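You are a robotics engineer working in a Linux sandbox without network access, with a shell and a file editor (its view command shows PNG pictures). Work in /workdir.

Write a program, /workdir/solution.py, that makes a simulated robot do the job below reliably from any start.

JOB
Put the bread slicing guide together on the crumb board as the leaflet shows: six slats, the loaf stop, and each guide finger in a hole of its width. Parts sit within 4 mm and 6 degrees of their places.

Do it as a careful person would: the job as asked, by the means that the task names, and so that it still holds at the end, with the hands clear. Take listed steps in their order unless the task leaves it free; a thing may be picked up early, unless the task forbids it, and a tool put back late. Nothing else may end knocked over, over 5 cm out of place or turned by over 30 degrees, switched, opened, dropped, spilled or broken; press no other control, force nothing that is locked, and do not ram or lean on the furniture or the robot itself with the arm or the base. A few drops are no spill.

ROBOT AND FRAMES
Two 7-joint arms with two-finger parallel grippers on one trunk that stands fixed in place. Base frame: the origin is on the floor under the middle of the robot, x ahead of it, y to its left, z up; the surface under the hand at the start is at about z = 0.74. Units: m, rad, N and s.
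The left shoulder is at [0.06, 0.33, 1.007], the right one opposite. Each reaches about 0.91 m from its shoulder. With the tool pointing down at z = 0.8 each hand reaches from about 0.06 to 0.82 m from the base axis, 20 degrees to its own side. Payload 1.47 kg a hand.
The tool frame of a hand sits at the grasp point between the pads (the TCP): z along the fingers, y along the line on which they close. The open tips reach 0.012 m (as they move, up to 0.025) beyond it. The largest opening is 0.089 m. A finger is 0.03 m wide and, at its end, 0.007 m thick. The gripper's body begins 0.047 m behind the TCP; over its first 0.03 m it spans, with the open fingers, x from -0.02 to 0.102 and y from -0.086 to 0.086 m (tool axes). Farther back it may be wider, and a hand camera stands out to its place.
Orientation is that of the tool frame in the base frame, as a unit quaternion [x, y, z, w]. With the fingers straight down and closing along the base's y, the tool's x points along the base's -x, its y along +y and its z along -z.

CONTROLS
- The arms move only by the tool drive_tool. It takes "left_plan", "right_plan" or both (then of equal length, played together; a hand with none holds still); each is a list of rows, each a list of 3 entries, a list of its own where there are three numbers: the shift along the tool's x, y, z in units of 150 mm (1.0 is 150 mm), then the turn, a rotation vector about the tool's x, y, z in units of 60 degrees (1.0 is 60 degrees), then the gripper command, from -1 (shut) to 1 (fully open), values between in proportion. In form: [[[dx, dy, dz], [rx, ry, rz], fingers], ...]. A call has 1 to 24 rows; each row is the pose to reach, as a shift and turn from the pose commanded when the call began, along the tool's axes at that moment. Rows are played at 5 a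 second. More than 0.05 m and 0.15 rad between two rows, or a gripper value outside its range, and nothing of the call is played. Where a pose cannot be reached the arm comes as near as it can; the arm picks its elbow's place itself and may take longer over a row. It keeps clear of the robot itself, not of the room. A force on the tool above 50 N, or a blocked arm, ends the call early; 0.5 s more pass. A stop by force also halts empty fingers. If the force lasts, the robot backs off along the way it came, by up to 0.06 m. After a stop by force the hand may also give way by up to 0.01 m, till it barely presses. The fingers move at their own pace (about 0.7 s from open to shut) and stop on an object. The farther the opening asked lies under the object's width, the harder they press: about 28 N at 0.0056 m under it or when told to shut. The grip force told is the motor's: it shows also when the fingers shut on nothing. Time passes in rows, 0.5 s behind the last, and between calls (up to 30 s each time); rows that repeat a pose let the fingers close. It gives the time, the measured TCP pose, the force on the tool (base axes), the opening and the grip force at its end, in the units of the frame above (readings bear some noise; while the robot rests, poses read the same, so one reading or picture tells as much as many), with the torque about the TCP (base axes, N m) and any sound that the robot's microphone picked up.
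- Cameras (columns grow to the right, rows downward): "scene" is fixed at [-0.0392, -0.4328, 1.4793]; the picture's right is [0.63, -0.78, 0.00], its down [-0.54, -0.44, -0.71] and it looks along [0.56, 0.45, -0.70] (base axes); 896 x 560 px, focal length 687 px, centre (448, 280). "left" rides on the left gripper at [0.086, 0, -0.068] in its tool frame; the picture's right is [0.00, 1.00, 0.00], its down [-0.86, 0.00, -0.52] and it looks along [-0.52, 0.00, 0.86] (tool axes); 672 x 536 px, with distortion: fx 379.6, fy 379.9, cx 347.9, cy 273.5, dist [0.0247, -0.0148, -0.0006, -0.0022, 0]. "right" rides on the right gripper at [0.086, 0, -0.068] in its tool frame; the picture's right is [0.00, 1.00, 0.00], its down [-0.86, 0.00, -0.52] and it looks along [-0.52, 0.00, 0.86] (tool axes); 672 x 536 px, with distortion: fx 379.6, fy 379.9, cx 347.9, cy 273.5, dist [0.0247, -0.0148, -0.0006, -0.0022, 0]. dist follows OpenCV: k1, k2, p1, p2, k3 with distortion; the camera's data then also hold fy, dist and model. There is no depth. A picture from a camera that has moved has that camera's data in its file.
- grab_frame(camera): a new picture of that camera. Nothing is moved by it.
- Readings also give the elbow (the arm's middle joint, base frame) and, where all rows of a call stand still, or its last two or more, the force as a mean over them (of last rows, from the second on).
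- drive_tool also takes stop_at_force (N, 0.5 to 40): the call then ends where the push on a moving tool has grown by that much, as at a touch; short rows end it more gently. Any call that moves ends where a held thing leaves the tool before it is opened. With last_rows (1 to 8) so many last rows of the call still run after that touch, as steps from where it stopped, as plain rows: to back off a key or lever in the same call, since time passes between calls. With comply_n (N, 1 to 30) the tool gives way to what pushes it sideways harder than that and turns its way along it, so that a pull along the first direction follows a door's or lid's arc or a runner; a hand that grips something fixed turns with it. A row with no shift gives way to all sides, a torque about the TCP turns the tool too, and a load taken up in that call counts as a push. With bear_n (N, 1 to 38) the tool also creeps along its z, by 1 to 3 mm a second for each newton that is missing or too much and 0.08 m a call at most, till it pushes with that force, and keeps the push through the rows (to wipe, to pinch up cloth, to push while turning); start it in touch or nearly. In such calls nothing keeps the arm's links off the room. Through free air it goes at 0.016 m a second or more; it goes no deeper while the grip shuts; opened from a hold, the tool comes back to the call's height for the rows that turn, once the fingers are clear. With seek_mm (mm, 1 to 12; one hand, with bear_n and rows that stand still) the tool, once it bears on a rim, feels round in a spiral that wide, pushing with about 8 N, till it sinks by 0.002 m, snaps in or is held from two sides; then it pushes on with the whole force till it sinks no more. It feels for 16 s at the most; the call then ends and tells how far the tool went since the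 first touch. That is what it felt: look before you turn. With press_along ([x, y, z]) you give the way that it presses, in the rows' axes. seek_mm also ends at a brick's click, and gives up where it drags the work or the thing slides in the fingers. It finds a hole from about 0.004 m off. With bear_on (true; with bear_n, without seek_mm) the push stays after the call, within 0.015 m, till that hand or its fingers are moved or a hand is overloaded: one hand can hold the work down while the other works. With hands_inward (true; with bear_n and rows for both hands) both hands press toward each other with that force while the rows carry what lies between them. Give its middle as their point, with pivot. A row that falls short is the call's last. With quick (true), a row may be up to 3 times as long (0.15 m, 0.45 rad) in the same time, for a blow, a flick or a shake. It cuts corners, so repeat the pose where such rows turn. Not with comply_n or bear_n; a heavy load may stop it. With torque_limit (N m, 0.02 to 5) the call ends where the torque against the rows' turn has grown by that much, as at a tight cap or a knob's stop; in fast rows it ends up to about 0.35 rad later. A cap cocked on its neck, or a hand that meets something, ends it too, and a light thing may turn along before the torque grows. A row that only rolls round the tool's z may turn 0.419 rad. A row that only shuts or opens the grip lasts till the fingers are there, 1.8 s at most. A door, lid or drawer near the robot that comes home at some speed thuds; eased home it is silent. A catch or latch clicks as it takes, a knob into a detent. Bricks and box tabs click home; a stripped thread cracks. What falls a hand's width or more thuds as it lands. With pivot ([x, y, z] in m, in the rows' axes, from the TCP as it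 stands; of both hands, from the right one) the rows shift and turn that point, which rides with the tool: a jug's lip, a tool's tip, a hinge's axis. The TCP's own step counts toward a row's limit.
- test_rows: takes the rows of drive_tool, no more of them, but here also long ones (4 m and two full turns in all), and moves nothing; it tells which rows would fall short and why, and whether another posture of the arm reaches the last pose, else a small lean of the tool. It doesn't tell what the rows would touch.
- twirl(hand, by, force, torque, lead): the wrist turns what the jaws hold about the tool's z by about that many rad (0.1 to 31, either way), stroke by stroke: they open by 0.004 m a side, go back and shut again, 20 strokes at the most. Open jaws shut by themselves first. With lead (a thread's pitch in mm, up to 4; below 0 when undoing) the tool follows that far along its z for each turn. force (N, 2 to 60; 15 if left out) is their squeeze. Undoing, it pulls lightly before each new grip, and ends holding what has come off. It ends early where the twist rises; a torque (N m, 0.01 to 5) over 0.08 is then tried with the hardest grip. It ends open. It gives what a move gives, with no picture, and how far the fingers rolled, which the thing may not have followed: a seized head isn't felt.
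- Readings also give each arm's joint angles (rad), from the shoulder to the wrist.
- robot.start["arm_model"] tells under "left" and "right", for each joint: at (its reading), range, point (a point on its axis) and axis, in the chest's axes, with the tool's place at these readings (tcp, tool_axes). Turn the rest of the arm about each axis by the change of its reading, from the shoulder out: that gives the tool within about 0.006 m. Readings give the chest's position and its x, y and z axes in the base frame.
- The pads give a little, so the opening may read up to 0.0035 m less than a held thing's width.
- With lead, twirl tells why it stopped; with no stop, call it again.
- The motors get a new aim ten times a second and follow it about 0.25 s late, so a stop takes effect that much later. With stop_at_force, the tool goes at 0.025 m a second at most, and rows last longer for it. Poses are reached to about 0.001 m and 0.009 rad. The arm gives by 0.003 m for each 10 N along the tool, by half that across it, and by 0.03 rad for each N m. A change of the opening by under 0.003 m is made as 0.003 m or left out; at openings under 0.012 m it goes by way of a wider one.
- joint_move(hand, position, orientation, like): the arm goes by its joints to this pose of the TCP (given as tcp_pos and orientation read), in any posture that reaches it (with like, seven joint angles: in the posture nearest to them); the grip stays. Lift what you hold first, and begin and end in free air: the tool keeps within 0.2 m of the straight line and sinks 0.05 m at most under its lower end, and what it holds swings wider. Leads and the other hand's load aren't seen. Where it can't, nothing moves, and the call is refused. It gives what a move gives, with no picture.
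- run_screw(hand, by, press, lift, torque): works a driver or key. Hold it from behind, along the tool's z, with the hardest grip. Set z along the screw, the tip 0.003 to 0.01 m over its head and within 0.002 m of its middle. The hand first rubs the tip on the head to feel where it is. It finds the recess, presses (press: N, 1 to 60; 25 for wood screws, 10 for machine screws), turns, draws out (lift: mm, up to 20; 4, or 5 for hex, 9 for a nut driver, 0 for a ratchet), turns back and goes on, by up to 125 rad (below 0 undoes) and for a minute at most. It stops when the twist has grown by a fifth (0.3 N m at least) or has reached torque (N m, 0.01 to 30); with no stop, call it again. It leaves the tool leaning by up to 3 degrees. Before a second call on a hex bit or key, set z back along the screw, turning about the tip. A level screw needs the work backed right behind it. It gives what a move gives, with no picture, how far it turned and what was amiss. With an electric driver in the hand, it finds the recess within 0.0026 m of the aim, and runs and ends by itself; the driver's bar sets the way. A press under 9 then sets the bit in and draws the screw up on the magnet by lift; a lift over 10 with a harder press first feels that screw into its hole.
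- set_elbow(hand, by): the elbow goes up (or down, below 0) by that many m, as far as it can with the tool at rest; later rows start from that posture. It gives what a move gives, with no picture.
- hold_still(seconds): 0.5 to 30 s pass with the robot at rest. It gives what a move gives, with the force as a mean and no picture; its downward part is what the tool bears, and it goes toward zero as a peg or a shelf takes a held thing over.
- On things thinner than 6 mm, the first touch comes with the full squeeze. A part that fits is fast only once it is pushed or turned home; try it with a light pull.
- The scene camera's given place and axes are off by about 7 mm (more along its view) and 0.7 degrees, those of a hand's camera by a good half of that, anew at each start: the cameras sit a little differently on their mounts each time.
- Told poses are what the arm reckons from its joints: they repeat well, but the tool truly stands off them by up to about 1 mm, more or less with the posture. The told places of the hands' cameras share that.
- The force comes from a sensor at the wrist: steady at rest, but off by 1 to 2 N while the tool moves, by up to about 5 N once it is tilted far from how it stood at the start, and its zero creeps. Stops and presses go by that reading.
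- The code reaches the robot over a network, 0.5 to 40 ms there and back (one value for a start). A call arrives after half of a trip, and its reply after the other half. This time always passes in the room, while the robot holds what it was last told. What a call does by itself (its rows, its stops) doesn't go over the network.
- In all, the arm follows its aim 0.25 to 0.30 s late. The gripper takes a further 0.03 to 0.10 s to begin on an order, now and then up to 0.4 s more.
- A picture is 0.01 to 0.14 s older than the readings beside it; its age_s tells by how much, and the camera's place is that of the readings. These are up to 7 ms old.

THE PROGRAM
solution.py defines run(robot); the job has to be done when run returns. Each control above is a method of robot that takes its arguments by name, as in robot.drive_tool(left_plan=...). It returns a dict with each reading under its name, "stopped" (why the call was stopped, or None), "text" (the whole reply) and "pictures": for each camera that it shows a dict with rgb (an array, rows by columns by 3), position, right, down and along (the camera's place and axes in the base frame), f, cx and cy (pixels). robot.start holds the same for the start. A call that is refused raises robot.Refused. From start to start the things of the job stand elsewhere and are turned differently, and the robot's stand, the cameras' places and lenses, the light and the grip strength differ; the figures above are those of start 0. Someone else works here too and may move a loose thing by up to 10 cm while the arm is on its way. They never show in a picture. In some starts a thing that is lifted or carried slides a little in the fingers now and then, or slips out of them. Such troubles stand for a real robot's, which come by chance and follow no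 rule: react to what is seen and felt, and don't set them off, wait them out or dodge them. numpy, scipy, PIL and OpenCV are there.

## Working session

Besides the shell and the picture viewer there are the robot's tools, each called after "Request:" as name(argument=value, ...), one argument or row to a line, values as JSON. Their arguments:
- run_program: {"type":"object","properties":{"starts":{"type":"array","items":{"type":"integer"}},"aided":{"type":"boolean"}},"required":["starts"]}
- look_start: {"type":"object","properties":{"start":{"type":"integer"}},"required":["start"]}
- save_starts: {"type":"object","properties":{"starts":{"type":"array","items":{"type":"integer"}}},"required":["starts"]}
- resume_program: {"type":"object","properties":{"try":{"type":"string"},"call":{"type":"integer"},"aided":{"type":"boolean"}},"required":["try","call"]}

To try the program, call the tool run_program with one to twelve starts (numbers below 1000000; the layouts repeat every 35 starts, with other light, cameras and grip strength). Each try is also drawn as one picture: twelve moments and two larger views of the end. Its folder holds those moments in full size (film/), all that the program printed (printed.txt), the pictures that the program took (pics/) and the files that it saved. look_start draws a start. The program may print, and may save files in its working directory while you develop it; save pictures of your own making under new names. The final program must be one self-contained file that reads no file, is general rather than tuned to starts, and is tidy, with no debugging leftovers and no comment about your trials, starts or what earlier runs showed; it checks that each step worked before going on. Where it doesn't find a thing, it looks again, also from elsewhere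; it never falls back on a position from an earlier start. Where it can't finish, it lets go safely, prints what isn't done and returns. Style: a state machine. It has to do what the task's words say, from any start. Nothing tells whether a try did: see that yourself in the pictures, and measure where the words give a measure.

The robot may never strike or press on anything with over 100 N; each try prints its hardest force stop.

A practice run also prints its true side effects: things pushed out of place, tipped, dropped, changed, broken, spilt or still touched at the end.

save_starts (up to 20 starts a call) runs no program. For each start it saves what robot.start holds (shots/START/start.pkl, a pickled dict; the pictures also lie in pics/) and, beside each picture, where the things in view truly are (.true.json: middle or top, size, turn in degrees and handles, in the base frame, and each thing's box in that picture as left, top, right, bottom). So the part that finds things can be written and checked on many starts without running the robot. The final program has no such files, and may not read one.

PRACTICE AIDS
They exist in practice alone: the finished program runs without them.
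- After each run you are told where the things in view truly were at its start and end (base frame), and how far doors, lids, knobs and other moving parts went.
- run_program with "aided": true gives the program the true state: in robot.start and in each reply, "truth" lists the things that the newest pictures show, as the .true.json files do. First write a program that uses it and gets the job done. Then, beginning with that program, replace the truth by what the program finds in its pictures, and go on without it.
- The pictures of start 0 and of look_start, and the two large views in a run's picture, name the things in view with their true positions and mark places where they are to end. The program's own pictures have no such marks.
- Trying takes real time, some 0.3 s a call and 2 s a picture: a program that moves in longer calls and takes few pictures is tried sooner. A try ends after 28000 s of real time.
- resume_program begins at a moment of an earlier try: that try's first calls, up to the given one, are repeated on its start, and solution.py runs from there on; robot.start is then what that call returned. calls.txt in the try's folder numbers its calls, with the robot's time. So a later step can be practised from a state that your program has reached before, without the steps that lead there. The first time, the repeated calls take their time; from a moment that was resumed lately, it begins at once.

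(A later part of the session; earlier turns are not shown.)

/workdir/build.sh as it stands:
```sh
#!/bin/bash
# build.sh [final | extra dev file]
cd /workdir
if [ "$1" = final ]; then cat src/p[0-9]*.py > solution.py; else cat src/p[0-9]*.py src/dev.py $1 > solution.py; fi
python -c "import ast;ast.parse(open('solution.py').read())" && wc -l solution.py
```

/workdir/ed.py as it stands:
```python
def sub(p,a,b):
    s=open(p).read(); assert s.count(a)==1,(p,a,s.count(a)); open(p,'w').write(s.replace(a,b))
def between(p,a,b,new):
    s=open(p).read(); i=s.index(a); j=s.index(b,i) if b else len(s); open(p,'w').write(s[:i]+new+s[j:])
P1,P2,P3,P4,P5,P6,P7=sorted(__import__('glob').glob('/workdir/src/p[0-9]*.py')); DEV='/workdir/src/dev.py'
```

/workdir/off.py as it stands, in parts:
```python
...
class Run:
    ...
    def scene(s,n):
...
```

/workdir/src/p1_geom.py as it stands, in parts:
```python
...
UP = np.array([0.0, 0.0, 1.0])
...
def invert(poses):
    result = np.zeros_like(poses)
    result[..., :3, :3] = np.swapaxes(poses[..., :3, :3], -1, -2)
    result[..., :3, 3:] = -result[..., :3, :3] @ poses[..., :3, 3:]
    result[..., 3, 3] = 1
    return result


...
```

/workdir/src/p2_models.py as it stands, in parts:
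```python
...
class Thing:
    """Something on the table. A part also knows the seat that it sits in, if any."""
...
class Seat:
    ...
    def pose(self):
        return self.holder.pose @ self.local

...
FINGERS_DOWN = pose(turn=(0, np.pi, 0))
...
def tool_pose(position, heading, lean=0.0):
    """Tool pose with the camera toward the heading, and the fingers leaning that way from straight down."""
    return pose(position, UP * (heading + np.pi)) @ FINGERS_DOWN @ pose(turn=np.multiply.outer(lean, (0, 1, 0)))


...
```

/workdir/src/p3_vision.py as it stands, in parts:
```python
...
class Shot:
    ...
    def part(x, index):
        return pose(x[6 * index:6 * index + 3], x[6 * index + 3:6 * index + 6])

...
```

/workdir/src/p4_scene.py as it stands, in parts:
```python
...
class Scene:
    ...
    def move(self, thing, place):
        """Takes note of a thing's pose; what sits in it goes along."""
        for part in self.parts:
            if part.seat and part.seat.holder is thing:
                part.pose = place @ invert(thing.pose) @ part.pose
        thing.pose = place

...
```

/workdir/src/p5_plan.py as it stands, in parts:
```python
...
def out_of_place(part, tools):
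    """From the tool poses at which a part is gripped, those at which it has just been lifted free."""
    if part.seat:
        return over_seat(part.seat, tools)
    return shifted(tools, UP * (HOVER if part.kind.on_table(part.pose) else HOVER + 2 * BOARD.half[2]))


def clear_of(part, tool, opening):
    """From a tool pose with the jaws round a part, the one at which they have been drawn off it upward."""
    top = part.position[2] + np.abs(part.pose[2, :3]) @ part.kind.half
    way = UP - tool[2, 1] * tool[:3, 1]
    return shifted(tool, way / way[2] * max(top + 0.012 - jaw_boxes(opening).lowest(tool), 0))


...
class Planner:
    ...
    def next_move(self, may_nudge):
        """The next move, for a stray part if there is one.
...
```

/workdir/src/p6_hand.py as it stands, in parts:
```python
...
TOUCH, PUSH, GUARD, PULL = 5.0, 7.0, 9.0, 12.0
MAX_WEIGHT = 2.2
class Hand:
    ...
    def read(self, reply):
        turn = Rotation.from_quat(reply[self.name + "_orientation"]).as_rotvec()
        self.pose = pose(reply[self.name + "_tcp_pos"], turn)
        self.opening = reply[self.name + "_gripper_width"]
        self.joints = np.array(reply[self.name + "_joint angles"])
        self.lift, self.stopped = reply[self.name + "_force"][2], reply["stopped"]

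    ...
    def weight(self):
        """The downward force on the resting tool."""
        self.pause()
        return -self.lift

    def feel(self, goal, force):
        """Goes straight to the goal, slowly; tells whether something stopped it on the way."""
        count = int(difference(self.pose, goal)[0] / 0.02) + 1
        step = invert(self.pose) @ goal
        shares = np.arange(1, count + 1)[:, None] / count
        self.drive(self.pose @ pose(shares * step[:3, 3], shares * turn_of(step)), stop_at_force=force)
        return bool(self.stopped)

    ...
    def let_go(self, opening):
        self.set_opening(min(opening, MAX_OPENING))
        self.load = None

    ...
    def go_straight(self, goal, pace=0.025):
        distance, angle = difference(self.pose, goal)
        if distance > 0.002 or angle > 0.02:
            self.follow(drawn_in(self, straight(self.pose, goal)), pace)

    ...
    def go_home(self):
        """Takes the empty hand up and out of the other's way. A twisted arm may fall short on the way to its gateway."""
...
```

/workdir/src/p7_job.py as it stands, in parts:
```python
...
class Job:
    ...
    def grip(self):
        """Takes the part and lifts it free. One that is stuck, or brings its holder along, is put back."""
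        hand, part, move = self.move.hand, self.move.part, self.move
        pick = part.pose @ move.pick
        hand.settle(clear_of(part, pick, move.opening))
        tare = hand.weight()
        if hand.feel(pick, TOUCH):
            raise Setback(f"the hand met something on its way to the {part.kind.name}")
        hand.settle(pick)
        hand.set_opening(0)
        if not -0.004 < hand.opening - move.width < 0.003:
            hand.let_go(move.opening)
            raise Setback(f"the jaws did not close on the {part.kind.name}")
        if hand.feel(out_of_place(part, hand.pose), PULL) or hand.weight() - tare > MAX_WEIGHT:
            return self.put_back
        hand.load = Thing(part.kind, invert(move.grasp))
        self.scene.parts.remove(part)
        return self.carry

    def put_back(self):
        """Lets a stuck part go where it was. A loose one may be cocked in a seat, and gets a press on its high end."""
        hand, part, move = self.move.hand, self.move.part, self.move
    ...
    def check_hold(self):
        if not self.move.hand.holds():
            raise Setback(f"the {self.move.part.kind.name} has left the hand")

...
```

```bash
cd /workdir && cat src/dev.py; cat t32.py; cat off.py; cat mkresume.py; cat drop.py
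```

```text
# ================================================================ development hooks (left out of the final build)
import pickle as _pk, time as _tm, traceback as _tb
np.set_printoptions(precision=2, suppress=True, linewidth=200)
_D = dict(n=0, log=open('dev.txt', 'w'), truth=None, t=0, pics=[], job=None, state='', pic=None, drop=0)
def _log(*a):
    print('[%d %.0fs]' % (_D['n'], _D['t']), *a, file=_D['log'], flush=True)
def _tname(t): return t['name'].replace('board slat', 'slat')
def _held(truth):
    for h in _D['job'].hands:
        if h.load:
            want = (h.pose @ h.load.pose)[:3, 3]
            t = min((t for t in truth if _tname(t) == h.load.kind.name), key=lambda t: length(want - t['centre']), default=None)
            if t and length(want - t['centre']) < .07: _log('  T held', carry(invert(h.pose), np.array(t['centre'])) * 1e3, 'believed', h.load.pose[:3, 3] * 1e3, 'tilt', t.get('tilt'))
def _compare(job):
    for t in _D['truth'] or []:
        c = [p for p in job.scene.parts + [job.scene.board] if p.kind.name == _tname(t)]
        e = min((length(p.position - t['centre']) for p in c), default=9)
        if e > .0035 and _tname(t) in [k.name for k in list(PARTS) + [BOARD]]: _log('  T MISMATCH %.1f' % (e * 1e3), t['name'], t['centre'], 'yaw', t.get('yaw'), 'tilt', t.get('tilt'))
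class _Robot:
    def __init__(s, r): s.r, s.start, s.Refused = r, r.start, r.Refused
    def __getattr__(s, name):
        def call(**k):
            _D['n'] += 1
            R = getattr(s.r, name)(**k); _D['t'] = R.get('time', _D['t'])
            if R.get('truth'):
                _D['truth'] = R['truth']
                if name == 'grab_frame': _held(R['truth'])
            if R.get('stopped') and 'changed by as much' not in R['stopped']: _log('  stopped:', R['stopped'][:250])
            if 'heard' in R.get('text', ''): _log('  text:', [l for l in R['text'].split('\n') if 'heard' in l])
            if name != 'grab_frame': _D['last'] = R
            return R
        return call
def _vec(T): return np.r_[T[:3, 3] * 1e3, np.degrees(turn_of(T))]
def _snap(job):
    sc = job.scene
    return [(t.kind.name, t.pose.copy(), None if t.seat is None else t.seat.step or 0) for t in [sc.board] + sc.fixtures + sc.racks + sc.parts]
_look = Hand.look
def _look2(self, *a, **k):
    s = _look(self, *a, **k); j = _D['job']
    _D['pics'].append(dict(n=_D['n'], hand=self.name, state=_D['state'], opening=self.opening, hidden=tuple(s.hidden), mount_error=self.mount_error, told_mount=self.told_mount,
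                           load=self.load and (self.load.kind.name, self.load.pose.copy()), scene=_snap(j), truth=_D['truth'], tint=self.table_tint, light=self.table_light,
                           part=j.move and (j.move.part.kind.name, j.move.part.pose.copy())))
    _pk.dump(_D['pics'], open('pics.pkl', 'wb')); return s
Hand.look = _look2
_measure = measure
def measure(kind, guess, shots, *a, **k):
    f = _measure(kind, guess, shots, *a, **k)
    if _D['state'] not in ('locate', 'calibrate'): _log('  measure', kind.name, _vec(invert(guess) @ f.pose), 'support %.2f (%d of %d)' % (f.support, f.agreeing, f.sought))
    return f
_shows = Scene.shows
def _shows2(self, part, shots, *a):
    if _D['state'] != 'locate': _log('  shows %.2f' % min(s.agreement(part.kind, part.pose, self.boxes(part)) for s in shots))
    return _shows(self, part, shots, *a)
Scene.shows = _shows2
def _desc(p): return '%s %s up%s' % (p.kind.name, p.position.round(3).tolist(), p.pose[2, :3].round(2).tolist())
def _wrap(name):
    f = getattr(Job, name)
    def g(self):
        _D['state'] = name; _D['job'] = self; t = _tm.process_time()
        try: r = f(self)
        except Exception as e:
            _log(name, 'RAISED', repr(e))
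            if 'fell short' in repr(e):
                _log('   ', _D['last']['text'][:300].replace('\n', ' | '))
                for h in self.hands: _log('   ', h.name, _vec(h.pose), h.joints, np.array(h.posture(h.pose).joints(h.side)))
            raise
        m = self.move; x = ''
        if name in ('choose', 'put_back') and r.__name__ == 'approach' and isinstance(m, Nudge):
            x = 'NUDGE %s %s way %s pick %s' % (m.hand.name, _desc(m.part), m.way * 1e3, _vec(m.part.pose @ m.pick))
        elif name == 'choose' and r.__name__ == 'approach':
            T = m.seat.pose @ m.grasp
            x = '%s %s -> step %s %s lean %.0f cost %.2f open %.0f grasp %s' % (m.hand.name, _desc(m.part), m.seat.step, (m.seat.local[:2, 3] * 1e3).round().tolist() + [m.seat.hold[1]], np.degrees(np.arccos(-T[2, 2].clip(-1, 1))), m.cost, m.opening * 1e3, m.grasp[:3, 3] * 1e3)
            x += ' skew %.0f' % np.degrees(min(difference(m.pick, s @ m.grasp)[1] for s in m.part.kind.symmetries))
        if name == 'grip': x = 'width %.1f' % (m.hand.opening * 1e3) + ' joints off ' + str(m.hand.joints - m.hand.posture(m.hand.pose).joints(m.hand.side))
        if name == 'locate':
            sc = self.scene; _compare(self)
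            x = 'board %s parts %d open %d suspects %s loose %s' % (_vec(sc.board.pose), len(sc.parts), len(sc.open_seats()), np.round(sc.suspects, 3).tolist(), [_desc(p) for p in sc.parts if not p.seat and (p.kind in FINGERS or abs(p.pose[2, 2]) < .99 or p in sc.strays())])
            _pk.dump(_snap(self), open('scene%d.pkl' % _D['n'], 'wb'))
        if name == 'report': _compare(self); x = 'open %d' % len(self.scene.open_seats())
        _log(name, '(%.1f)' % (_tm.process_time() - t), x); return r
    g.__name__ = name; setattr(Job, name, g)
for _n in 'withdraw survey look_closely calibrate locate choose approach grip put_back nudge carry align insert release recover put_down report'.split(): _wrap(_n)
_feel = Hand.feel
def _feel2(self, goal, force):
    r = _feel(self, goal, force); L = _D['last']
    if _D['state'] == 'insert' or r: _log('  feel: off goal', (self.pose - goal)[:3, 3] * 1e3, 'force', np.array(L[self.name + '_force']), 'width %.1f' % (self.opening * 1e3))
    return r
Hand.feel = _feel2
_weight = Hand.weight
def _weight2(self):
    w = _weight(self)
    if self.asked_opening == 0: _log('  weight %.2f width %.1f' % (w - _D['tare'], self.opening * 1e3), _D['job'].move.part.kind.name)
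    _D['tare'] = w; return w
Hand.weight = _weight2
_drag = Hand.drag
def _drag2(self, way):
    p = self.pose; _drag(self, way); _log('  drag', (self.pose - p)[:3, 3] * 1e3, _D['last']['text'][:400].replace('\n', ' | '))
Hand.drag = _drag2
_follow = Hand.follow
def _follow2(self, path, pace=0.04):
    """Practice only: lets the load fall somewhere on the way, to exercise the recovery."""
    rng = _D['rng']
    if self.load and _D['state'] in ('carry', 'align') and rng.random() < _D['drop'] * min(1, .25 + difference(path[0], path[-1])[0] / .2):
        cut = rng.integers(2, len(path) + 1); _follow(self, path[:cut], pace)
        self.set_opening(self.opening + .012); self.set_opening(0)
        _log('  DEV DROP at', (self.pose @ self.load.pose)[:3, 3] * 1e3); raise Setback('dev drop')
    return _follow(self, path, pace)
Hand.follow = _follow2
def run(robot):
    r = _Robot(robot); r.start = dict(r.start)
    if 'left' not in r.start.get('pictures', {}) or 'right' not in r.start['pictures']:
        r.start['pictures'] = {c: robot.grab_frame(camera=c)['pictures'][c] for c in ('left', 'right')}
        r.start.update({k: v for k, v in robot.hold_still(seconds=0.5).items() if k != 'pictures'})
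    _D['rng'] = np.random.default_rng(int(r.start['pictures']['left']['rgb'].sum()) + _D.get('seed', 0))
    try:
        job = _D['job'] = Job(r)
        if 'resume' in _D: _D['resume'](job)
        job.run()
    except Exception:
        _log(_tb.format_exc()); raise
exec(open('/workdir/off.py').read())
R=Run('015_start11')
for n in (602,793):
    sc=located(R,n); hands=R.hands; hands[0].partner,hands[1].partner=hands[::-1]
    sc.chart=Chart(survey_at(R,n))
    t=time.time(); m=Planner(sc,hands).next_move(True); print(type(m).__name__,m.hand.name,m.part.kind.name,m.part.position,getattr(m,'way',None),(m.part.pose@m.pick)[:3],time.time()-t)
    if isinstance(m,Nudge):
        m.part.pose=shifted(m.part.pose,m.way)
        t=time.time(); m=Planner(sc,hands).next_move(True); print(type(m).__name__,m.hand.name,m.part.kind.name,m.part.position,getattr(m,'way',None),time.time()-t)
R=Run('016_start12'); sc=located(R,714); hands=R.hands; hands[0].partner,hands[1].partner=hands[::-1]
p=[p for p in sc.parts if p.kind is STOP][0]; t=time.time(); m=Planner(sc,hands).nudge(p,[np.zeros(3)]); print(p.pose,m.hand.name,p.pose@m.pick,time.time()-t)
# offline harness (dev only)
import pickle,glob,json,sys,time
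for _f in sorted(glob.glob('/workdir/src/p[0-9]*.py')): exec(compile(open(_f).read(),_f,'exec'))
np.set_printoptions(precision=4,suppress=True,linewidth=170)
class FakeRobot:
    class Refused(Exception): pass
    def __init__(s,n): s.start=pickle.load(open(f'/workdir/shots/{n%35}/start.pkl','rb'))
def load_survey(run):
    n=int(run.split('start')[-1]); r=FakeRobot(n)
    hands=[Hand(r,'left',1),Hand(r,'right',-1)]; shots=[]
    for name,op,P,*rest in pickle.load(open(f'/workdir/runs/{run}/survey.pkl','rb')):
        h=hands[name=='right']; h.opening=op; shots.append(Shot(h,P,jaw_boxes(op).grown(.0012)))
    return n,hands,shots
def truth(n):
    th={}
    for c in ['scene','left','right']:
        for t in json.load(open(f'/workdir/shots/{n%35}/pics/000_{c}.true.json'))['things']: th[(t['name'],tuple(t['centre']))]=t
    return list(th.values())
PAL=np.array([(0,0,0),(200,120,60),(30,40,130),(60,200,240),(255,255,255),(80,80,80),(255,0,255)],np.uint8)
def grid(ims,cols,sc=1,name='r'):
    ims=[cv2.resize(i,None,fx=sc,fy=sc,interpolation=cv2.INTER_AREA if sc<1 else cv2.INTER_CUBIC) for i in ims]
    while len(ims)%cols: ims.append(np.zeros_like(ims[0]))
    cv2.imwrite(f'/workdir/pics/{name}.png',np.vstack([np.hstack(ims[i:i+cols]) for i in range(0,len(ims),cols)]))
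def bgr(s): return s.image[...,::-1].astype(np.uint8).copy()
SIGNS=np.array(list(itertools.product((-1,1),repeat=3)))
def draw(im,s,kind,place,col=(0,0,255),k=1):
    c=carry(place,SIGNS*kind.half)
    if carry(invert(s.camera),c)[:,2].min()<.01: return
    for i in range(8):
        for j in range(i):
            if abs(SIGNS[i]-SIGNS[j]).sum()==2:
                p=(s.project(np.linspace(c[i],c[j],8))+.5)*k-.5
                cv2.polylines(im,[(p*8).astype(np.int32)],False,col,1,cv2.LINE_AA,3)
def yaw_of(T): return np.degrees(np.arctan2(T[1,0],T[0,0]))
NONE=Boxes(np.zeros((0,4,4)),np.zeros((0,3)),np.zeros(0,int))
RUNS=['006_start1','006_start3']+[f'007_start{n}' for n in (5,6,11,14,16,19,26,29,33,23)]
def load_cal(run):
    n,hands,shots=load_survey(run); B,E=pickle.load(open('/workdir/cals.pkl','rb'))[run]
    for h,e in zip(hands,E): h.mount_error=e
    return n,hands,shots,B
def show_edges(s,kind,place,blockers=None,reach=2,k=4,W=640,H=480,centre=None):
    im=cv2.resize(bgr(s),None,fx=k,fy=k,interpolation=cv2.INTER_CUBIC)
    pts,pix,nrm,found,_=s.find_edges(kind,place,NONE if blockers is None else blockers,reach)
    for p,q,n,f in zip(s.project(carry(place,pts)),pix,nrm,found):
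        a=tuple(((p+.5)*k).astype(int)); b=tuple(((q+.5)*k).astype(int))
        if f: cv2.line(im,a,b,(0,255,255)); cv2.circle(im,b,2,(0,255,0) if abs(dot(p-q,n))<1.2 else (0,255,255),-1)
        cv2.circle(im,a,1,(0,0,255) if f else (255,0,255),-1 if f else 2)
    u,v=np.clip(s.project(place[:3,3] if centre is None else centre),0,[671,535]); u,v=int(u*k),int(v*k)
    return np.pad(im,((H//2,H//2),(W//2,W//2),(0,0)))[v:v+H,u:u+W]
KN={'board slat':SLAT,'loaf stop':STOP,'narrow guide finger':NARROW,'medium guide finger':MEDIUM,'wide guide finger':WIDE,'crumb board':BOARD}
def true_scene(n):
    r=FakeRobot(n); hands=[Hand(r,'left',1),Hand(r,'right',-1)]; hands[0].partner,hands[1].partner=hands[::-1]; sc=Scene(); T=truth(n)
    P=lambda t:pose(t['centre'],UP*np.radians(t['yaw']))
    sc.board.pose=[P(t) for t in T if t['name']=='crumb board'][0]
    sc.parts=[Thing(KN[t['name']],P(t)) for t in T if t['name'] in('board slat','loaf stop')]
    L=[t for t in T if 'narrow' in t['name'] and t['centre'][1]>0.05]; R=[t for t in T if 'finger' in t['name'] and t['centre'][1]<0.05]
    a=np.radians(L[0]['yaw']); c=np.mean([t['centre'] for t in L],0)-.06*np.array([np.cos(a),np.sin(a),0]); d=np.mean([t['centre'] for t in R],0)
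    for c,a,kinds in((c,a,(WIDE,MEDIUM,MEDIUM,WIDE,NARROW,NARROW)),(d,np.radians(R[0]['yaw']),(NARROW,MEDIUM,WIDE,NARROW,WIDE,MEDIUM))):
        rack=Thing(RACK,pose([c[0],c[1],.754],UP*a)); sc.racks.append(rack)
        for (x,y),k in zip(RACK_HOLES,kinds):
            s=Seat(rack,k,pose((x,y,RACK_FLOOR))); sc.holes.append(s); sc.parts.append(Thing(k,s.pose,s))
    foot=pickle.load(open('/workdir/leaflets.pkl','rb')).get(n)
    if foot is None:
        front=max(carry(p.pose,p.kind.corners)[:,0].max() for p in sc.parts+sc.racks+[sc.board] if abs(p.position[1])<.27)
        foot=pose((front+.115,0,.743))
    sc.fixtures=[Thing(LEAFLET_FOOT,foot),Thing(LEAFLET,foot@LEAFLET_ON_FOOT)]
    sc.chart=Chart.__new__(Chart); sc.chart.grid=np.stack(np.meshgrid(Chart.XS,Chart.YS,TABLE_Z,indexing='ij'),-1)[:,:,0]
    x0=min(carry(p.pose,p.kind.corners)[:,0].min() for p in sc.parts+[sc.board])-.02; g=sc.chart.grid
    sc.chart.table=((g[...,0]>x0)&(g[...,0]<x0+.72)&(abs(g[...,1])<.6)).astype(np.float32)
    return sc,hands

ALLK={k.name:k for k in (SLAT,STOP,NARROW,MEDIUM,WIDE,BOARD,RACK,LEAFLET,LEAFLET_FOOT)}
class Run:
    def __init__(s,run):
        s.dir=f'/workdir/runs/{run}'; s.n=int(run.split('start')[-1].split('_')[0])
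        s.P=pickle.load(open(s.dir+'/pics.pkl','rb'))
        s.files=sorted((f for f in glob.glob(s.dir+'/pics/*.png') if '/000_' not in f and 'scene' not in f),key=lambda f:int(f.split('/')[-1].split('_')[0]))[-len(s.P):]
        r=FakeRobot(s.n); s.hands=[Hand(r,'left',1),Hand(r,'right',-1)]
    def idx(s,n): return [i for i,p in enumerate(s.P) if p['n']==n][0]
    def between(s,a,b): return [s.shot(p['n']) for p in s.P if a<=p['n']<=b]
    def rec(s,n): return s.P[s.idx(n)]
    def shot(s,n):
        i=s.idx(n); p=s.P[i]; pic=json.load(open(s.files[i][:-3]+'json')); pic={k:np.array(v) if isinstance(v,list) else v for k,v in pic.items()}
        pic['rgb']=cv2.imread(s.files[i])[...,::-1]
        h=s.hands[p['hand']=='right']; h.told_mount=p['told_mount']; h.mount_error=p['mount_error']; h.opening=p['opening']; h.table_tint=p['tint']; h.table_light=p['light']
        return Shot(h,pic,Boxes(*p['hidden']))
    def scene(s,n):
        sc=Scene()
        for name,T,step in s.rec(n)['scene']:
            k=ALLK[name]
            if k is BOARD: sc.board.pose=T
            elif k is RACK: sc.racks.append(Thing(k,T))
            elif k in PARTS:
                seat=min((q for q in sc.seats if q.kind is k),key=lambda q:length(q.pose[:3,3]-T[:3,3])) if step else None
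                sc.parts.append(Thing(k,T,seat))
            else: sc.fixtures.append(Thing(k,T))
        return sc
def edges_full(s,kind,place,blockers=None,reach=2,k=1.5,im=None):
    if im is None: im=cv2.resize(bgr(s),None,fx=k,fy=k,interpolation=cv2.INTER_CUBIC)
    pts,pix,nrm,found,_=s.find_edges(kind,place,NONE if blockers is None else blockers,reach)
    for p,q,n,f in zip(s.project(carry(place,pts)),pix,nrm,found):
        a=tuple(((p+.5)*k).astype(int)); b=tuple(((q+.5)*k).astype(int))
        if f: cv2.line(im,a,b,(0,255,255)); cv2.circle(im,b,2,(0,255,0) if abs(dot(p-q,n))<1.2 else (0,255,255),-1)
        else: cv2.circle(im,a,2,(255,0,255),-1)
    return im
def survey_at(R,n):
    """shots of the survey that ended with the locate at call n, with the final calibration"""
    i=max(k for k,p in enumerate(R.P) if p['n']<=n); j=i
    while j>0 and R.P[j-1]['state'] in('survey','look_closely') and not (R.P[j]['state']=='survey' and R.P[j-1]['state']=='look_closely'): j-=1
    shots=[R.shot(p['n']) for p in R.P[j:i+1]]
    for h in R.hands:
        c=[p for p in R.P[i+1:] if p['hand']==h.name and abs(p['mount_error']-np.eye(4)).max()>0]
        if c: h.mount_error=c[0]['mount_error']
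    for s in shots: s.classify()
    return shots
def scene_from(snap):
    sc=Scene()
    for name,T,step in snap:
        k=ALLK[name]
        if k is BOARD: sc.board.pose=T
        elif k is RACK: sc.racks.append(Thing(k,T)); sc.holes+=[Seat(sc.racks[-1],NARROW,pose((x,y,RACK_FLOOR))) for x,y in RACK_HOLES]
        elif k in PARTS:
            seat=None
            if step is not None:
                seat=min((q for q in (sc.seats if step else sc.holes)),key=lambda q:length(q.pose[:3,3]-T[:3,3]))
                if not step: seat=Seat(seat.holder,k,seat.floor)
            sc.parts.append(Thing(k,T,seat))
        else: sc.fixtures.append(Thing(k,T))
    return sc
def located(R,n): return scene_from(pickle.load(open(R.dir+'/scene%d.pkl'%n,'rb')))
def crop(s,kind,place,blockers=None,reach=3,k=3,W=300,H=300):
    im=edges_full(s,kind,place,blockers,reach,k); u,v=((np.clip(s.project(place[:3,3]),0,[671,535])+.5)*k).astype(int)
    return np.pad(im,((H//2,H//2),(W//2,W//2),(0,0)))[v:v+H,u:u+W]
def in_view(s,p): u=s.project(p); return (u>0).all() and (u<[672,536]).all()
# python mkresume.py RUN LOCATE_CALL -> resume.py (dev extra: scene and calibration of that moment)
import sys,pickle,base64
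run,n=sys.argv[1],int(sys.argv[2])
P=pickle.load(open(f'runs/{run}/pics.pkl','rb')); E={p['hand']:p['mount_error'].tolist() for p in P}
S=[(a,b.tolist(),c) for a,b,c in pickle.load(open(f'runs/{run}/scene{n}.pkl','rb'))]
src=open('off.py').read(); i=src.index('def scene_from'); j=src.index('def located')
open('resume.py','w').write('ALLK={k.name:k for k in (SLAT,STOP,NARROW,MEDIUM,WIDE,BOARD,RACK,LEAFLET,LEAFLET_FOOT)}\n'+src[i:j]+f'''
def _resume(job):
    for h in job.hands: h.mount_error=np.array({E!r}[h.name])
    job.scene=scene_from([(a,np.array(b),c) for a,b,c in {S!r}]); job.calibrated=True; job.surveys={int(sys.argv[3]) if len(sys.argv)>3 else 0}
_D['resume']=_resume
''')
_D['drop'] = 0.13; _D['seed'] = 1
```

```bash
cd /workdir && python - <<'E'
from ed import *
sub(P2,"return pose(position, UP * (heading + np.pi)) @ FINGERS_DOWN @ pose(turn=np.multiply.outer(lean, (0, 1, 0)))",
"yaw, pitch = np.multiply.outer(heading + np.pi, UP), np.multiply.outer(lean, (0, 1, 0))\n    return pose(position, yaw) @ FINGERS_DOWN @ pose(turn=pitch)")
E
timeout 550 python t32.py; cat t10.py; cat mock.py
```

```text
Nudge right medium guide finger [ 0.7572 -0.0577  0.7461] [0.0433 0.025  0.    ] [[ 0.183   0.9659  0.183   0.7563]
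 [ 0.683  -0.2588  0.683  -0.1087]
 [ 0.7071  0.     -0.7071  0.7799]] 15.579296588897705
Move right medium guide finger [ 0.8005 -0.0327  0.7461] None 4.00888204574585
Nudge right medium guide finger [ 0.7572 -0.0577  0.746 ] [0.0433 0.025  0.    ] [[ 0.183   0.9659  0.183   0.7561]
 [ 0.683  -0.2588  0.683  -0.1087]
 [ 0.7071  0.     -0.7071  0.7798]] 15.626373291015625
Move right medium guide finger [ 0.8005 -0.0327  0.746 ] None 3.8049230575561523
[[ 0.0316 -0.9937 -0.1078  0.5352]
 [-0.9995 -0.0308 -0.009   0.2103]
 [ 0.0056  0.108  -0.9941  0.8029]
 [ 0.      0.      0.      1.    ]] left [[ 0.5    -0.866  -0.      0.4825]
 [-0.866  -0.5     0.      0.2089]
 [-0.      0.     -1.      0.8731]
 [ 0.      0.      0.      1.    ]] 0.27831554412841797
from off import *
t=time.time()
for n in map(int,sys.argv[1:]):
    sc,hands=true_scene(n); t=time.time(); o=[]
    while sc.open_seats() and len(o)<30:
        try: m=Planner(sc,hands).next_move()
        except Setback as e: o.append('FAIL '+str([(s.kind.name,s.step) for s in sc.due_seats()])+str([p.position[:2].round(3) for p in sc.spare_parts() if p.kind in [s.kind for s in sc.due_seats()]])); break
        pick=m.part.pose@m.pick; lean=np.degrees(np.arccos(-(m.seat.pose@m.grasp)[2,2].clip(-1,1)))
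        skew=min(difference(m.pick,s@m.grasp)[1] for s in m.part.kind.symmetries)
        o.append('%s%s%.0f'%(m.part.kind.name[0],m.hand.name[0].upper(),lean)+('*%.0f'%np.degrees(skew) if skew>.01 else '')+('' if m.seat.step else '(relay%d)'%m.seat.hold[1]))
        m.part.pose,m.part.seat=m.seat.pose,(m.seat if m.seat.holder is not TABLE else None)
    print(n,'%.0fs'%(time.time()-t),*o,flush=True)
# kinematic smoke test of the state machine with stubbed perception and random faults: python mock.py START FAULT
import sys; exec(open('/workdir/off.py').read())
n=int(sys.argv[1]); F=float(sys.argv[2]); rng=np.random.default_rng(n)
TS,_=true_scene(n)
class R(FakeRobot):
    def __init__(s): super().__init__(n); s.st=dict(s.start); s.calls=0
    def put(s,h,T):
        s.st[h+'_tcp_pos']=T[:3,3]; s.st[h+'_orientation']=Rotation.from_matrix(T[:3,:3]).as_quat(); H=job.hands[h=='right']
        s.st[h+'_joint angles']=H.posture(T).joints(H.side); s.st['stopped']=None; s.calls+=1; return s.st
    def joint_move(s,hand,position,orientation,like): return s.put(hand,pose(position,Rotation.from_quat(orientation).as_rotvec()))
    def drive_tool(s,stop_at_force=None,**k):
        (h,rows),=k.items(); h=h[:-5]; H=job.hands[h=='right']; assert len(rows)<=24
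        P=pose([np.array(r[0])*.15 for r in rows],[np.array(r[1])*np.radians(60) for r in rows]); Q=np.concatenate([np.eye(4)[None],P]); d,a=difference(Q[:-1],Q[1:]); assert d.max()<.05 and a.max()<.15
        g=rows[-1][2]; w=(g+1)/2*MAX_OPENING
        if g==-1: w=job.move.width if H.opening>.005 and rng.random()>F/8 else 0
        s.st[h+'_gripper_width']=w; T=H.pose@P[-1]
        if stop_at_force==PUSH: T=shifted(T,UP*(.008 if rng.random()>F else .019))
        r=s.put(h,T)
        if rng.random()<F/20 or stop_at_force==PUSH: r['stopped']='fault'
        return r
class S:
    def __init__(s,h): s.tool=h.pose
    def classify(s): pass
Hand.look=lambda s,past_load=True:S(s)
measure=lambda kind,guess,*a,**k:Fit(guess,30 if rng.random()>F else 0,30)
Scene.shows=lambda *a:rng.random()>F/2
Chart=lambda shots:TS.chart
Scene.board_guesses=staticmethod(lambda c:[TS.board.pose])
calibration=lambda hands,g,s:(Fit(g,30,30),[np.eye(4)]*2)
def review(s,shots):
    if not s.racks: s.fixtures,s.racks,s.holes,s.parts,s.chart=TS.fixtures,TS.racks,TS.holes,TS.parts,TS.chart
    for k in s.missing():
        ax=rng.choice([0,1] if k in FINGERS else [0,2]); p=Thing(k,np.eye(4)); spots=s.chart.roomy_spots(.1)
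        while True:
            p.pose=pose(spots[rng.integers(len(spots))],UP*rng.random()*3)@k.resting(ax)[0]
            if s.boxes().gaps(p.pose,k.half)>.01 and p.position[0]<.72: break
        s.parts.append(p); print('   dropped',k.name,ax,p.position)
Scene.review=review
_c=Job.choose
def choose(s):
    t=time.time(); r=_c(s); m=s.move
    if r.__name__=='approach' and (not m.seat.step or time.time()-t>5): print('   move',m.hand.name,m.part.kind.name,m.seat.step,m.seat.hold[1],'%.0fs'%(time.time()-t),flush=True)
    return r
Job.choose=choose
job=Job(R()); job.run(); print('calls',job.robot.calls)
```

```bash
cd /workdir && python - <<'E'
from ed import *
sub(P7,'''        if hand.feel(out_of_place(part, hand.pose), PULL) or hand.weight() - tare > MAX_WEIGHT:
            return self.put_back
        hand.load = Thing(part.kind, invert(move.grasp))
        self.scene.parts.remove(part)
        return self.carry
''','''        hand.load = Thing(part.kind, invert(move.grasp))
        self.scene.parts.remove(part)
        stuck = hand.feel(out_of_place(part, hand.pose), PULL) or hand.weight() - tare > MAX_WEIGHT
        self.check_hold()
        return self.put_back if stuck else self.carry
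''')
sub(P7,'''        hand.let_go(move.opening)
        hand.go_straight(clear_of(part, hand.pose, move.opening))
        hand.go_home()
''','''        hand.let_go(move.opening)
        self.scene.parts.append(part)
        hand.go_straight(clear_of(part, hand.pose, move.opening))
        hand.go_home()
''')
s=open('t10.py').read().replace('next_move()','next_move(False)'); open('t10.py','w').write(s)
E
python mkresume.py 015_start11 602 1 && ./build.sh resume.py; sed -n 598,604p runs/015_start11/calls.txt | cut -c1-200
```

```text
2038 solution.py
598 837.6 s drive_tool
599 837.6 s grab_frame
600 840.0 s drive_tool
601 842.4 s joint_move
602 844.1 s drive_tool
603 853.9 s joint_move
604 854.9 s drive_tool
```

Request:
resume_program(
  try="015_start11",
  call=602,
  aided=true,
)

```text
start 11: the program ran to its end; ended at 1715 s after 618 calls; force stops 0; side effects: none; picture: runs/018_start11/film.png
truly, at the start (base frame, m): crumb board middle [0.645, -0.054, 0.756], turned -91.0 degrees; board slat middle [0.486, 0.266, 0.746], turned -23.0 degrees; board slat middle [0.441, -0.25, 0.746], turned 179.0 degrees; board slat middle [0.477, 0.036, 0.746], turned 179.0 degrees; board slat middle [0.536, -0.303, 0.746], turned 170.0 degrees; board slat middle [0.789, 0.177, 0.746], turned -14.0 degrees; board slat middle [0.64, -0.372, 0.746], turned 178.0 degrees; loaf stop middle [0.787, -0.034, 0.78], turned 16.0 degrees; narrow guide finger middle [0.782, -0.359, 0.798], turned -103.0 degrees; narrow guide finger middle [0.741, -0.288, 0.798], turned -103.0 degrees; medium guide finger middle [0.796, -0.301, 0.798], turned -103.0 degrees; medium guide finger middle [0.768, -0.418, 0.798], turned -103.0 degrees; wide guide finger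 middle [0.714, -0.405, 0.798], turned -103.0 degrees; wide guide finger middle [0.727, -0.346, 0.798], turned -103.0 degrees; narrow guide finger middle [0.648, 0.157, 0.798], turned -64.0 degrees; narrow guide finger middle [0.698, 0.182, 0.798], turned -64.0 degrees
truly, at the end (base frame, m): crumb board middle [0.645, -0.054, 0.756], turned -91.0 degrees; board slat middle [0.646, 0.034, 0.766], turned -91.0 degrees; board slat middle [0.645, -0.044, 0.766], turned 89.0 degrees; board slat middle [0.646, -0.005, 0.766], turned -91.0 degrees; board slat middle [0.645, -0.122, 0.766], turned 89.0 degrees; board slat middle [0.644, -0.161, 0.766], turned -90.0 degrees; board slat middle [0.645, -0.083, 0.766], turned -91.0 degrees; loaf stop middle [0.646, 0.065, 0.79], turned 89.0 degrees; narrow guide finger middle [0.566, 0.048, 0.802], turned 179.0 degrees; narrow guide finger middle [0.565, 0.032, 0.802], turned 179.0 degrees; medium guide finger middle [0.725, -0.01, 0.802], turned 89.0 degrees; medium guide finger middle [0.566, 0.013, 0.802], turned -91.0 degrees; wide guide finger middle [0.724, -0.066, 0.802], turned 89.0 degrees; wide guide finger middle [0.725, -0.037, 0.802], turned -91.0 degrees; narrow guide finger middle [0.726, 0.046, 0.802], turned 89.0 degrees; narrow guide finger middle [0.725, 0.03, 0.802], turned -91.0 degrees
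The slicing guide is put together.
```

```bash
cd /workdir && grep -v "measure\|shows\|T held" runs/018_start11/dev.txt | cut -c1-420 | head -70; grep weight runs/018_start11/dev.txt
```

```text
[0 0s] withdraw (0.0) 
[28 875s] survey (0.5) 
[50 913s] look_closely (0.5) 
[50 913s] locate (8.7) board [644.86 -53.66 755.99   0.05  -0.06 -90.54] parts 19 open 10 suspects [] loose ['medium guide finger [0.757, -0.058, 0.746] up[-0.0, 1.0, 0.0]']
[50 913s] choose (14.7) NUDGE right medium guide finger [0.757, -0.058, 0.746] up[-0.0, 1.0, 0.0] way [43.3 25.   0. ] pick [ 756.24 -108.64  779.82 -115.36  -88.52  -47.78]
[57 949s] approach (0.2) 
[58 951s]   feel: off goal [ 0.81 -0.33 25.18] force [ 1.5  1.2 -1.5] width 0.0
[59 954s]   drag [43.4 25.2  0. ] time: 953.6 | left_tcp_pos: [0.4629, 0.4412, 1.0582] | left_orientation: [0.955, 0.127, 0.266, -0.035] | left_force: [0.0, -0.3, -0.6] | left_ft_torque: [0.09, -0.01, 0.03] | left_gripper_width: 0.0887 | left_grip_force: 0.1 | left_joint angles: [-0.262, -0.6, -0.009, 2.532, -0.003, 0.667, -0.003] | left_elbow: [-0.0579, 0.299, 1.278] | right_tcp_pos: [0.8004, -0.0837, 0.7799] | righ
[59 954s] nudge (0.0) 
[64 963s] withdraw (0.0) 
[92 993s] survey (0.4) 
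[114 1030s] look_closely (0.4) 
[114 1030s] locate (9.5) board [644.82 -53.62 755.91   0.01  -0.02 -90.55] parts 19 open 10 suspects [] loose ['medium guide finger [0.8, -0.031, 0.746] up[-0.0, 1.0, 0.0]']
[114 1030s] choose (5.2) left medium guide finger [0.8, -0.031, 0.746] up[-0.0, 1.0, 0.0] -> step None [520.0, -40.0, 2] lean 50 cost 2.61 open 60 grasp [ 0.   25.15 54.06] skew 20
[121 1058s] approach (0.2) 
[132 1069s]   weight 0.10 width 18.0 medium guide finger
[132 1069s] grip (0.0) width 18.0 joints off [-0.09  0.    0.21  0.02  0.57 -0.06  0.07]
[136 1080s] carry (0.2) 
[139 1084s] align (0.1) 
[140 1086s]   feel: off goal [ 0.7 -0.8 10.1] force [ 0.1  0.  -0.3] width 18.0
[140 1086s] insert (0.0) 
[144 1089s] release (0.1) 
[144 1089s] choose (1.5) left medium guide finger [0.52, -0.04, 0.792] up[0.0, 0.0, 1.0] -> step 4 [-44.0, 80.0, 2] lean 20 cost 0.89 open 32 grasp [-18.52   0.    55.05] skew 0
[151 1100s] approach (0.2) 
[162 1112s]   weight 0.40 width 11.9 medium guide finger
[162 1112s] grip (0.0) width 11.9 joints off [-0.21  0.01  0.23  0.01  0.35 -0.03  0.08]
[165 1115s] carry (0.1) 
[171 1124s] align (0.1) 
[172 1126s]   feel: off goal [0.8 0.  7. ] force [-0.1 -0.1 -0.1] width 11.9
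[172 1126s] insert (0.0) 
[176 1130s] release (0.1) 
[176 1130s] choose (0.2) left medium guide finger [0.645, 0.29, 0.798] up[0.0, -0.0, 1.0] -> step 4 [-66.0, 80.0, 2] lean 20 cost 0.82 open 32 grasp [-14.52   0.    55.05] skew 0
[182 1137s] approach (0.1) 
[193 1150s]   weight 0.30 width 11.9 medium guide finger
[193 1150s] grip (0.0) width 11.9 joints off [-0.06  0.    0.06  0.    0.42 -0.01  0.02]
[196 1154s] carry (0.2) 
[201 1161s] align (0.1) 
[202 1164s]   feel: off goal [0.1 0.2 8.5] force [ 0.1 -0.3 -0.9] width 11.9
[202 1164s] insert (0.0) 
[206 1167s] release (0.1) 
[206 1167s] choose (2.0) left narrow guide finger [0.698, 0.182, 0.798] up[-0.0, -0.0, 1.0] -> step 4 [-85.0, 80.0, 2] lean 20 cost 0.99 open 32 grasp [-16.52   0.    55.05] skew 0
[212 1177s] approach (0.2) 
[223 1190s]   weight 0.00 width 11.9 narrow guide finger
[223 1190s] grip (0.0) width 11.9 joints off [-0.09  0.    0.11  0.01  0.32 -0.02  0.04]
[228 1194s] carry (0.3) 
[234 1203s] align (0.1) 
[235 1205s]   feel: off goal [-0.1 -0.4  7.5] force [-0.3  0.1  0.5] width 11.9
[235 1205s] insert (0.0) 
[239 1209s] release (0.1) 
[239 1209s] choose (0.3) left narrow guide finger [0.648, 0.157, 0.798] up[-0.0, -0.0, 1.0] -> step 4 [-101.0, 80.0, 2] lean 10 cost 0.92 open 32 grasp [-14.33   0.    60.64] skew 0
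[246 1220s] approach (0.2) 
[257 1233s]   weight 0.40 width 11.9 narrow guide finger
[257 1233s] grip (0.0) width 11.9 joints off [ 0.42  0.11 -0.68 -0.01  0.36  0.04 -0.25]
[261 1241s] carry (0.2) 
[267 1250s] align (0.1) 
[268 1253s]   feel: off goal [0.2 0.3 6.7] force [0.3 0.  0.3] width 11.9
[268 1253s] insert (0.0) 
[272 1256s] release (0.1) 
[272 1256s] choose (0.0) 
[276 1263s] withdraw (0.0) 
[304 1289s] survey (0.5) 
[326 1327s] look_closely (0.4) 
[326 1327s] locate (3.3) board [644.87 -53.7  755.88  -0.04  -0.04 -90.52] parts 19 open 6 suspects [] loose []
[326 1327s] choose (0.4) left wide guide finger [0.595, 0.265, 0.797] up[-0.0, 0.0, 1.0] -> step 5 [-18.0, -80.0, 2] lean 0 cost 0.14 open 32 grasp [ 0.   -0.   51.42] skew 0
[332 1338s] approach (0.2) 
[343 1351s]   weight 0.20 width 11.9 wide guide finger
[343 1351s] grip (0.0) width 11.9 joints off [-0.03  0.    0.03  0.   -0.01 -0.    0.01]
[347 1360s] carry (0.2) 
[353 1369s] align (0.1) 
[354 1371s]   feel: off goal [0.8 0.6 6.8] force [0.4 0.1 0.5] width 11.9
[132 1069s]   weight 0.10 width 18.0 medium guide finger
[162 1112s]   weight 0.40 width 11.9 medium guide finger
[193 1150s]   weight 0.30 width 11.9 medium guide finger
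[223 1190s]   weight 0.00 width 11.9 narrow guide finger
[257 1233s]   weight 0.40 width 11.9 narrow guide finger
[343 1351s]   weight 0.20 width 11.9 wide guide finger
[376 1399s]   weight 0.40 width 11.9 wide guide finger
[409 1444s]   weight 0.30 width 11.9 medium guide finger
[443 1488s]   weight 0.40 width 18.0 medium guide finger
[478 1534s]   weight 0.40 width 11.9 medium guide finger
[514 1581s]   weight 0.40 width 11.9 narrow guide finger
[546 1622s]   weight -0.10 width 11.9 narrow guide finger
```

```bash
cd /workdir && sed -n 660,716p runs/016_start12/calls.txt | awk '{printf "%s:%s ", $1, $4}'; echo; grep -n "^\[714 \|^\[66[0-9] " runs/016_start12/dev.txt | cut -c1-300; python mkresume.py 016_start12 714 1 && ./build.sh resume.py
```

```text
660:drive_tool 661:drive_tool 662:joint_move 663:drive_tool 664:drive_tool 665:joint_move 666:drive_tool 667:grab_frame 668:joint_move 669:drive_tool 670:grab_frame 671:joint_move 672:drive_tool 673:grab_frame 674:joint_move 675:drive_tool 676:grab_frame 677:joint_move 678:drive_tool 679:joint_move 680:drive_tool 681:grab_frame 682:joint_move 683:drive_tool 684:grab_frame 685:joint_move 686:drive_tool 687:grab_frame 688:joint_move 689:drive_tool 690:grab_frame 691:joint_move 692:drive_tool 693:joint_move 694:drive_tool 695:drive_tool 696:grab_frame 697:drive_tool 698:grab_frame 699:drive_tool 700:grab_frame 701:drive_tool 702:joint_move 703:drive_tool 704:joint_move 705:drive_tool 706:drive_tool 707:grab_frame 708:drive_tool 709:grab_frame 710:drive_tool 711:grab_frame 712:drive_tool 713:joint_move 714:drive_tool 715:joint_move 716:drive_tool 
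242:[664 957s] withdraw (0.0) 
244:[714 1023s] look_closely (0.4) 
245:[714 1023s] locate (7.6) board [535.61  91.41 756.59   0.01   0.09 -88.2 ] parts 19 open 13 suspects [] loose ['loaf stop [0.535, 0.21, 0.803] up[0.01, 0.11, -0.99]']
246:[714 1023s] choose (0.2) left loaf stop [0.535, 0.21, 0.803] up[0.01, 0.11, -0.99] -> step 3 [-119.0, 0.0, 2] lean 0 cost 0.15 open 32 grasp [ 0.    0.   38.92] skew 0
2038 solution.py
```

Request:
resume_program(
  try="016_start12",
  call=714,
  aided=true,
)

```text
start 12: the program ran to its end; ended at 2441 s after 981 calls; force stops 1, the hardest at 50 N; side effects: none; picture: runs/019_start12/film.png
truly, at the start (base frame, m): crumb board middle [0.536, 0.091, 0.756], turned -88.0 degrees; board slat middle [0.371, 0.092, 0.746], turned -10.0 degrees; board slat middle [0.36, -0.145, 0.746], turned -147.0 degrees; board slat middle [0.474, 0.5, 0.746], turned -113.0 degrees; board slat middle [0.503, -0.189, 0.746], turned -129.0 degrees; board slat middle [0.434, 0.367, 0.746], turned -139.0 degrees; board slat middle [0.57, -0.361, 0.746], turned -64.0 degrees; loaf stop middle [0.677, 0.14, 0.78], turned 15.0 degrees; narrow guide finger middle [0.707, -0.165, 0.798], turned -77.0 degrees; narrow guide finger middle [0.639, -0.12, 0.798], turned -77.0 degrees; medium guide finger middle [0.694, -0.107, 0.798], turned -77.0 degrees; medium guide finger middle [0.721, -0.224, 0.798], turned -77.0 degrees; wide guide finger middle [0.667, -0.237, 0.798], turned -77.0 degrees; wide guide finger middle [0.653, -0.178, 0.798], turned -77.0 degrees; narrow guide finger middle [0.62, 0.351, 0.798], turned -73.0 degrees; narrow guide finger middle [0.674, 0.367, 0.798], turned -73.0 degrees
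truly, at the end (base frame, m): crumb board middle [0.533, 0.104, 0.756], turned -91.0 degrees; board slat middle [0.531, 0.037, 0.766], turned 88.0 degrees; board slat middle [0.533, 0.114, 0.766], turned 88.0 degrees; board slat middle [0.53, -0.003, 0.766], turned -92.0 degrees; board slat middle [0.534, 0.153, 0.766], turned 89.0 degrees; board slat middle [0.535, 0.192, 0.766], turned 88.0 degrees; board slat middle [0.532, 0.075, 0.766], turned -92.0 degrees; loaf stop middle [0.536, 0.223, 0.79], turned 88.0 degrees; narrow guide finger middle [0.456, 0.207, 0.802], turned 178.0 degrees; narrow guide finger middle [0.455, 0.191, 0.802], turned -91.0 degrees; medium guide finger middle [0.455, 0.172, 0.802], turned 89.0 degrees; medium guide finger middle [0.454, 0.15, 0.802], turned -91.0 degrees; wide guide finger middle [0.453, 0.124, 0.802], turned -91.0 degrees; wide guide finger middle [0.453, 0.094, 0.802], turned -92.0 degrees; narrow guide finger middle [0.616, 0.203, 0.802], turned -1.0 degrees; narrow guide finger middle [0.615, 0.187, 0.802], turned 179.0 degrees
approach: the loaf stop is not where it was
grip: the loaf stop has left the hand
grip: the jaws did not close on the loaf stop
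withdraw: the right hand did not get there: it fell short
The slicing guide is put together.
```

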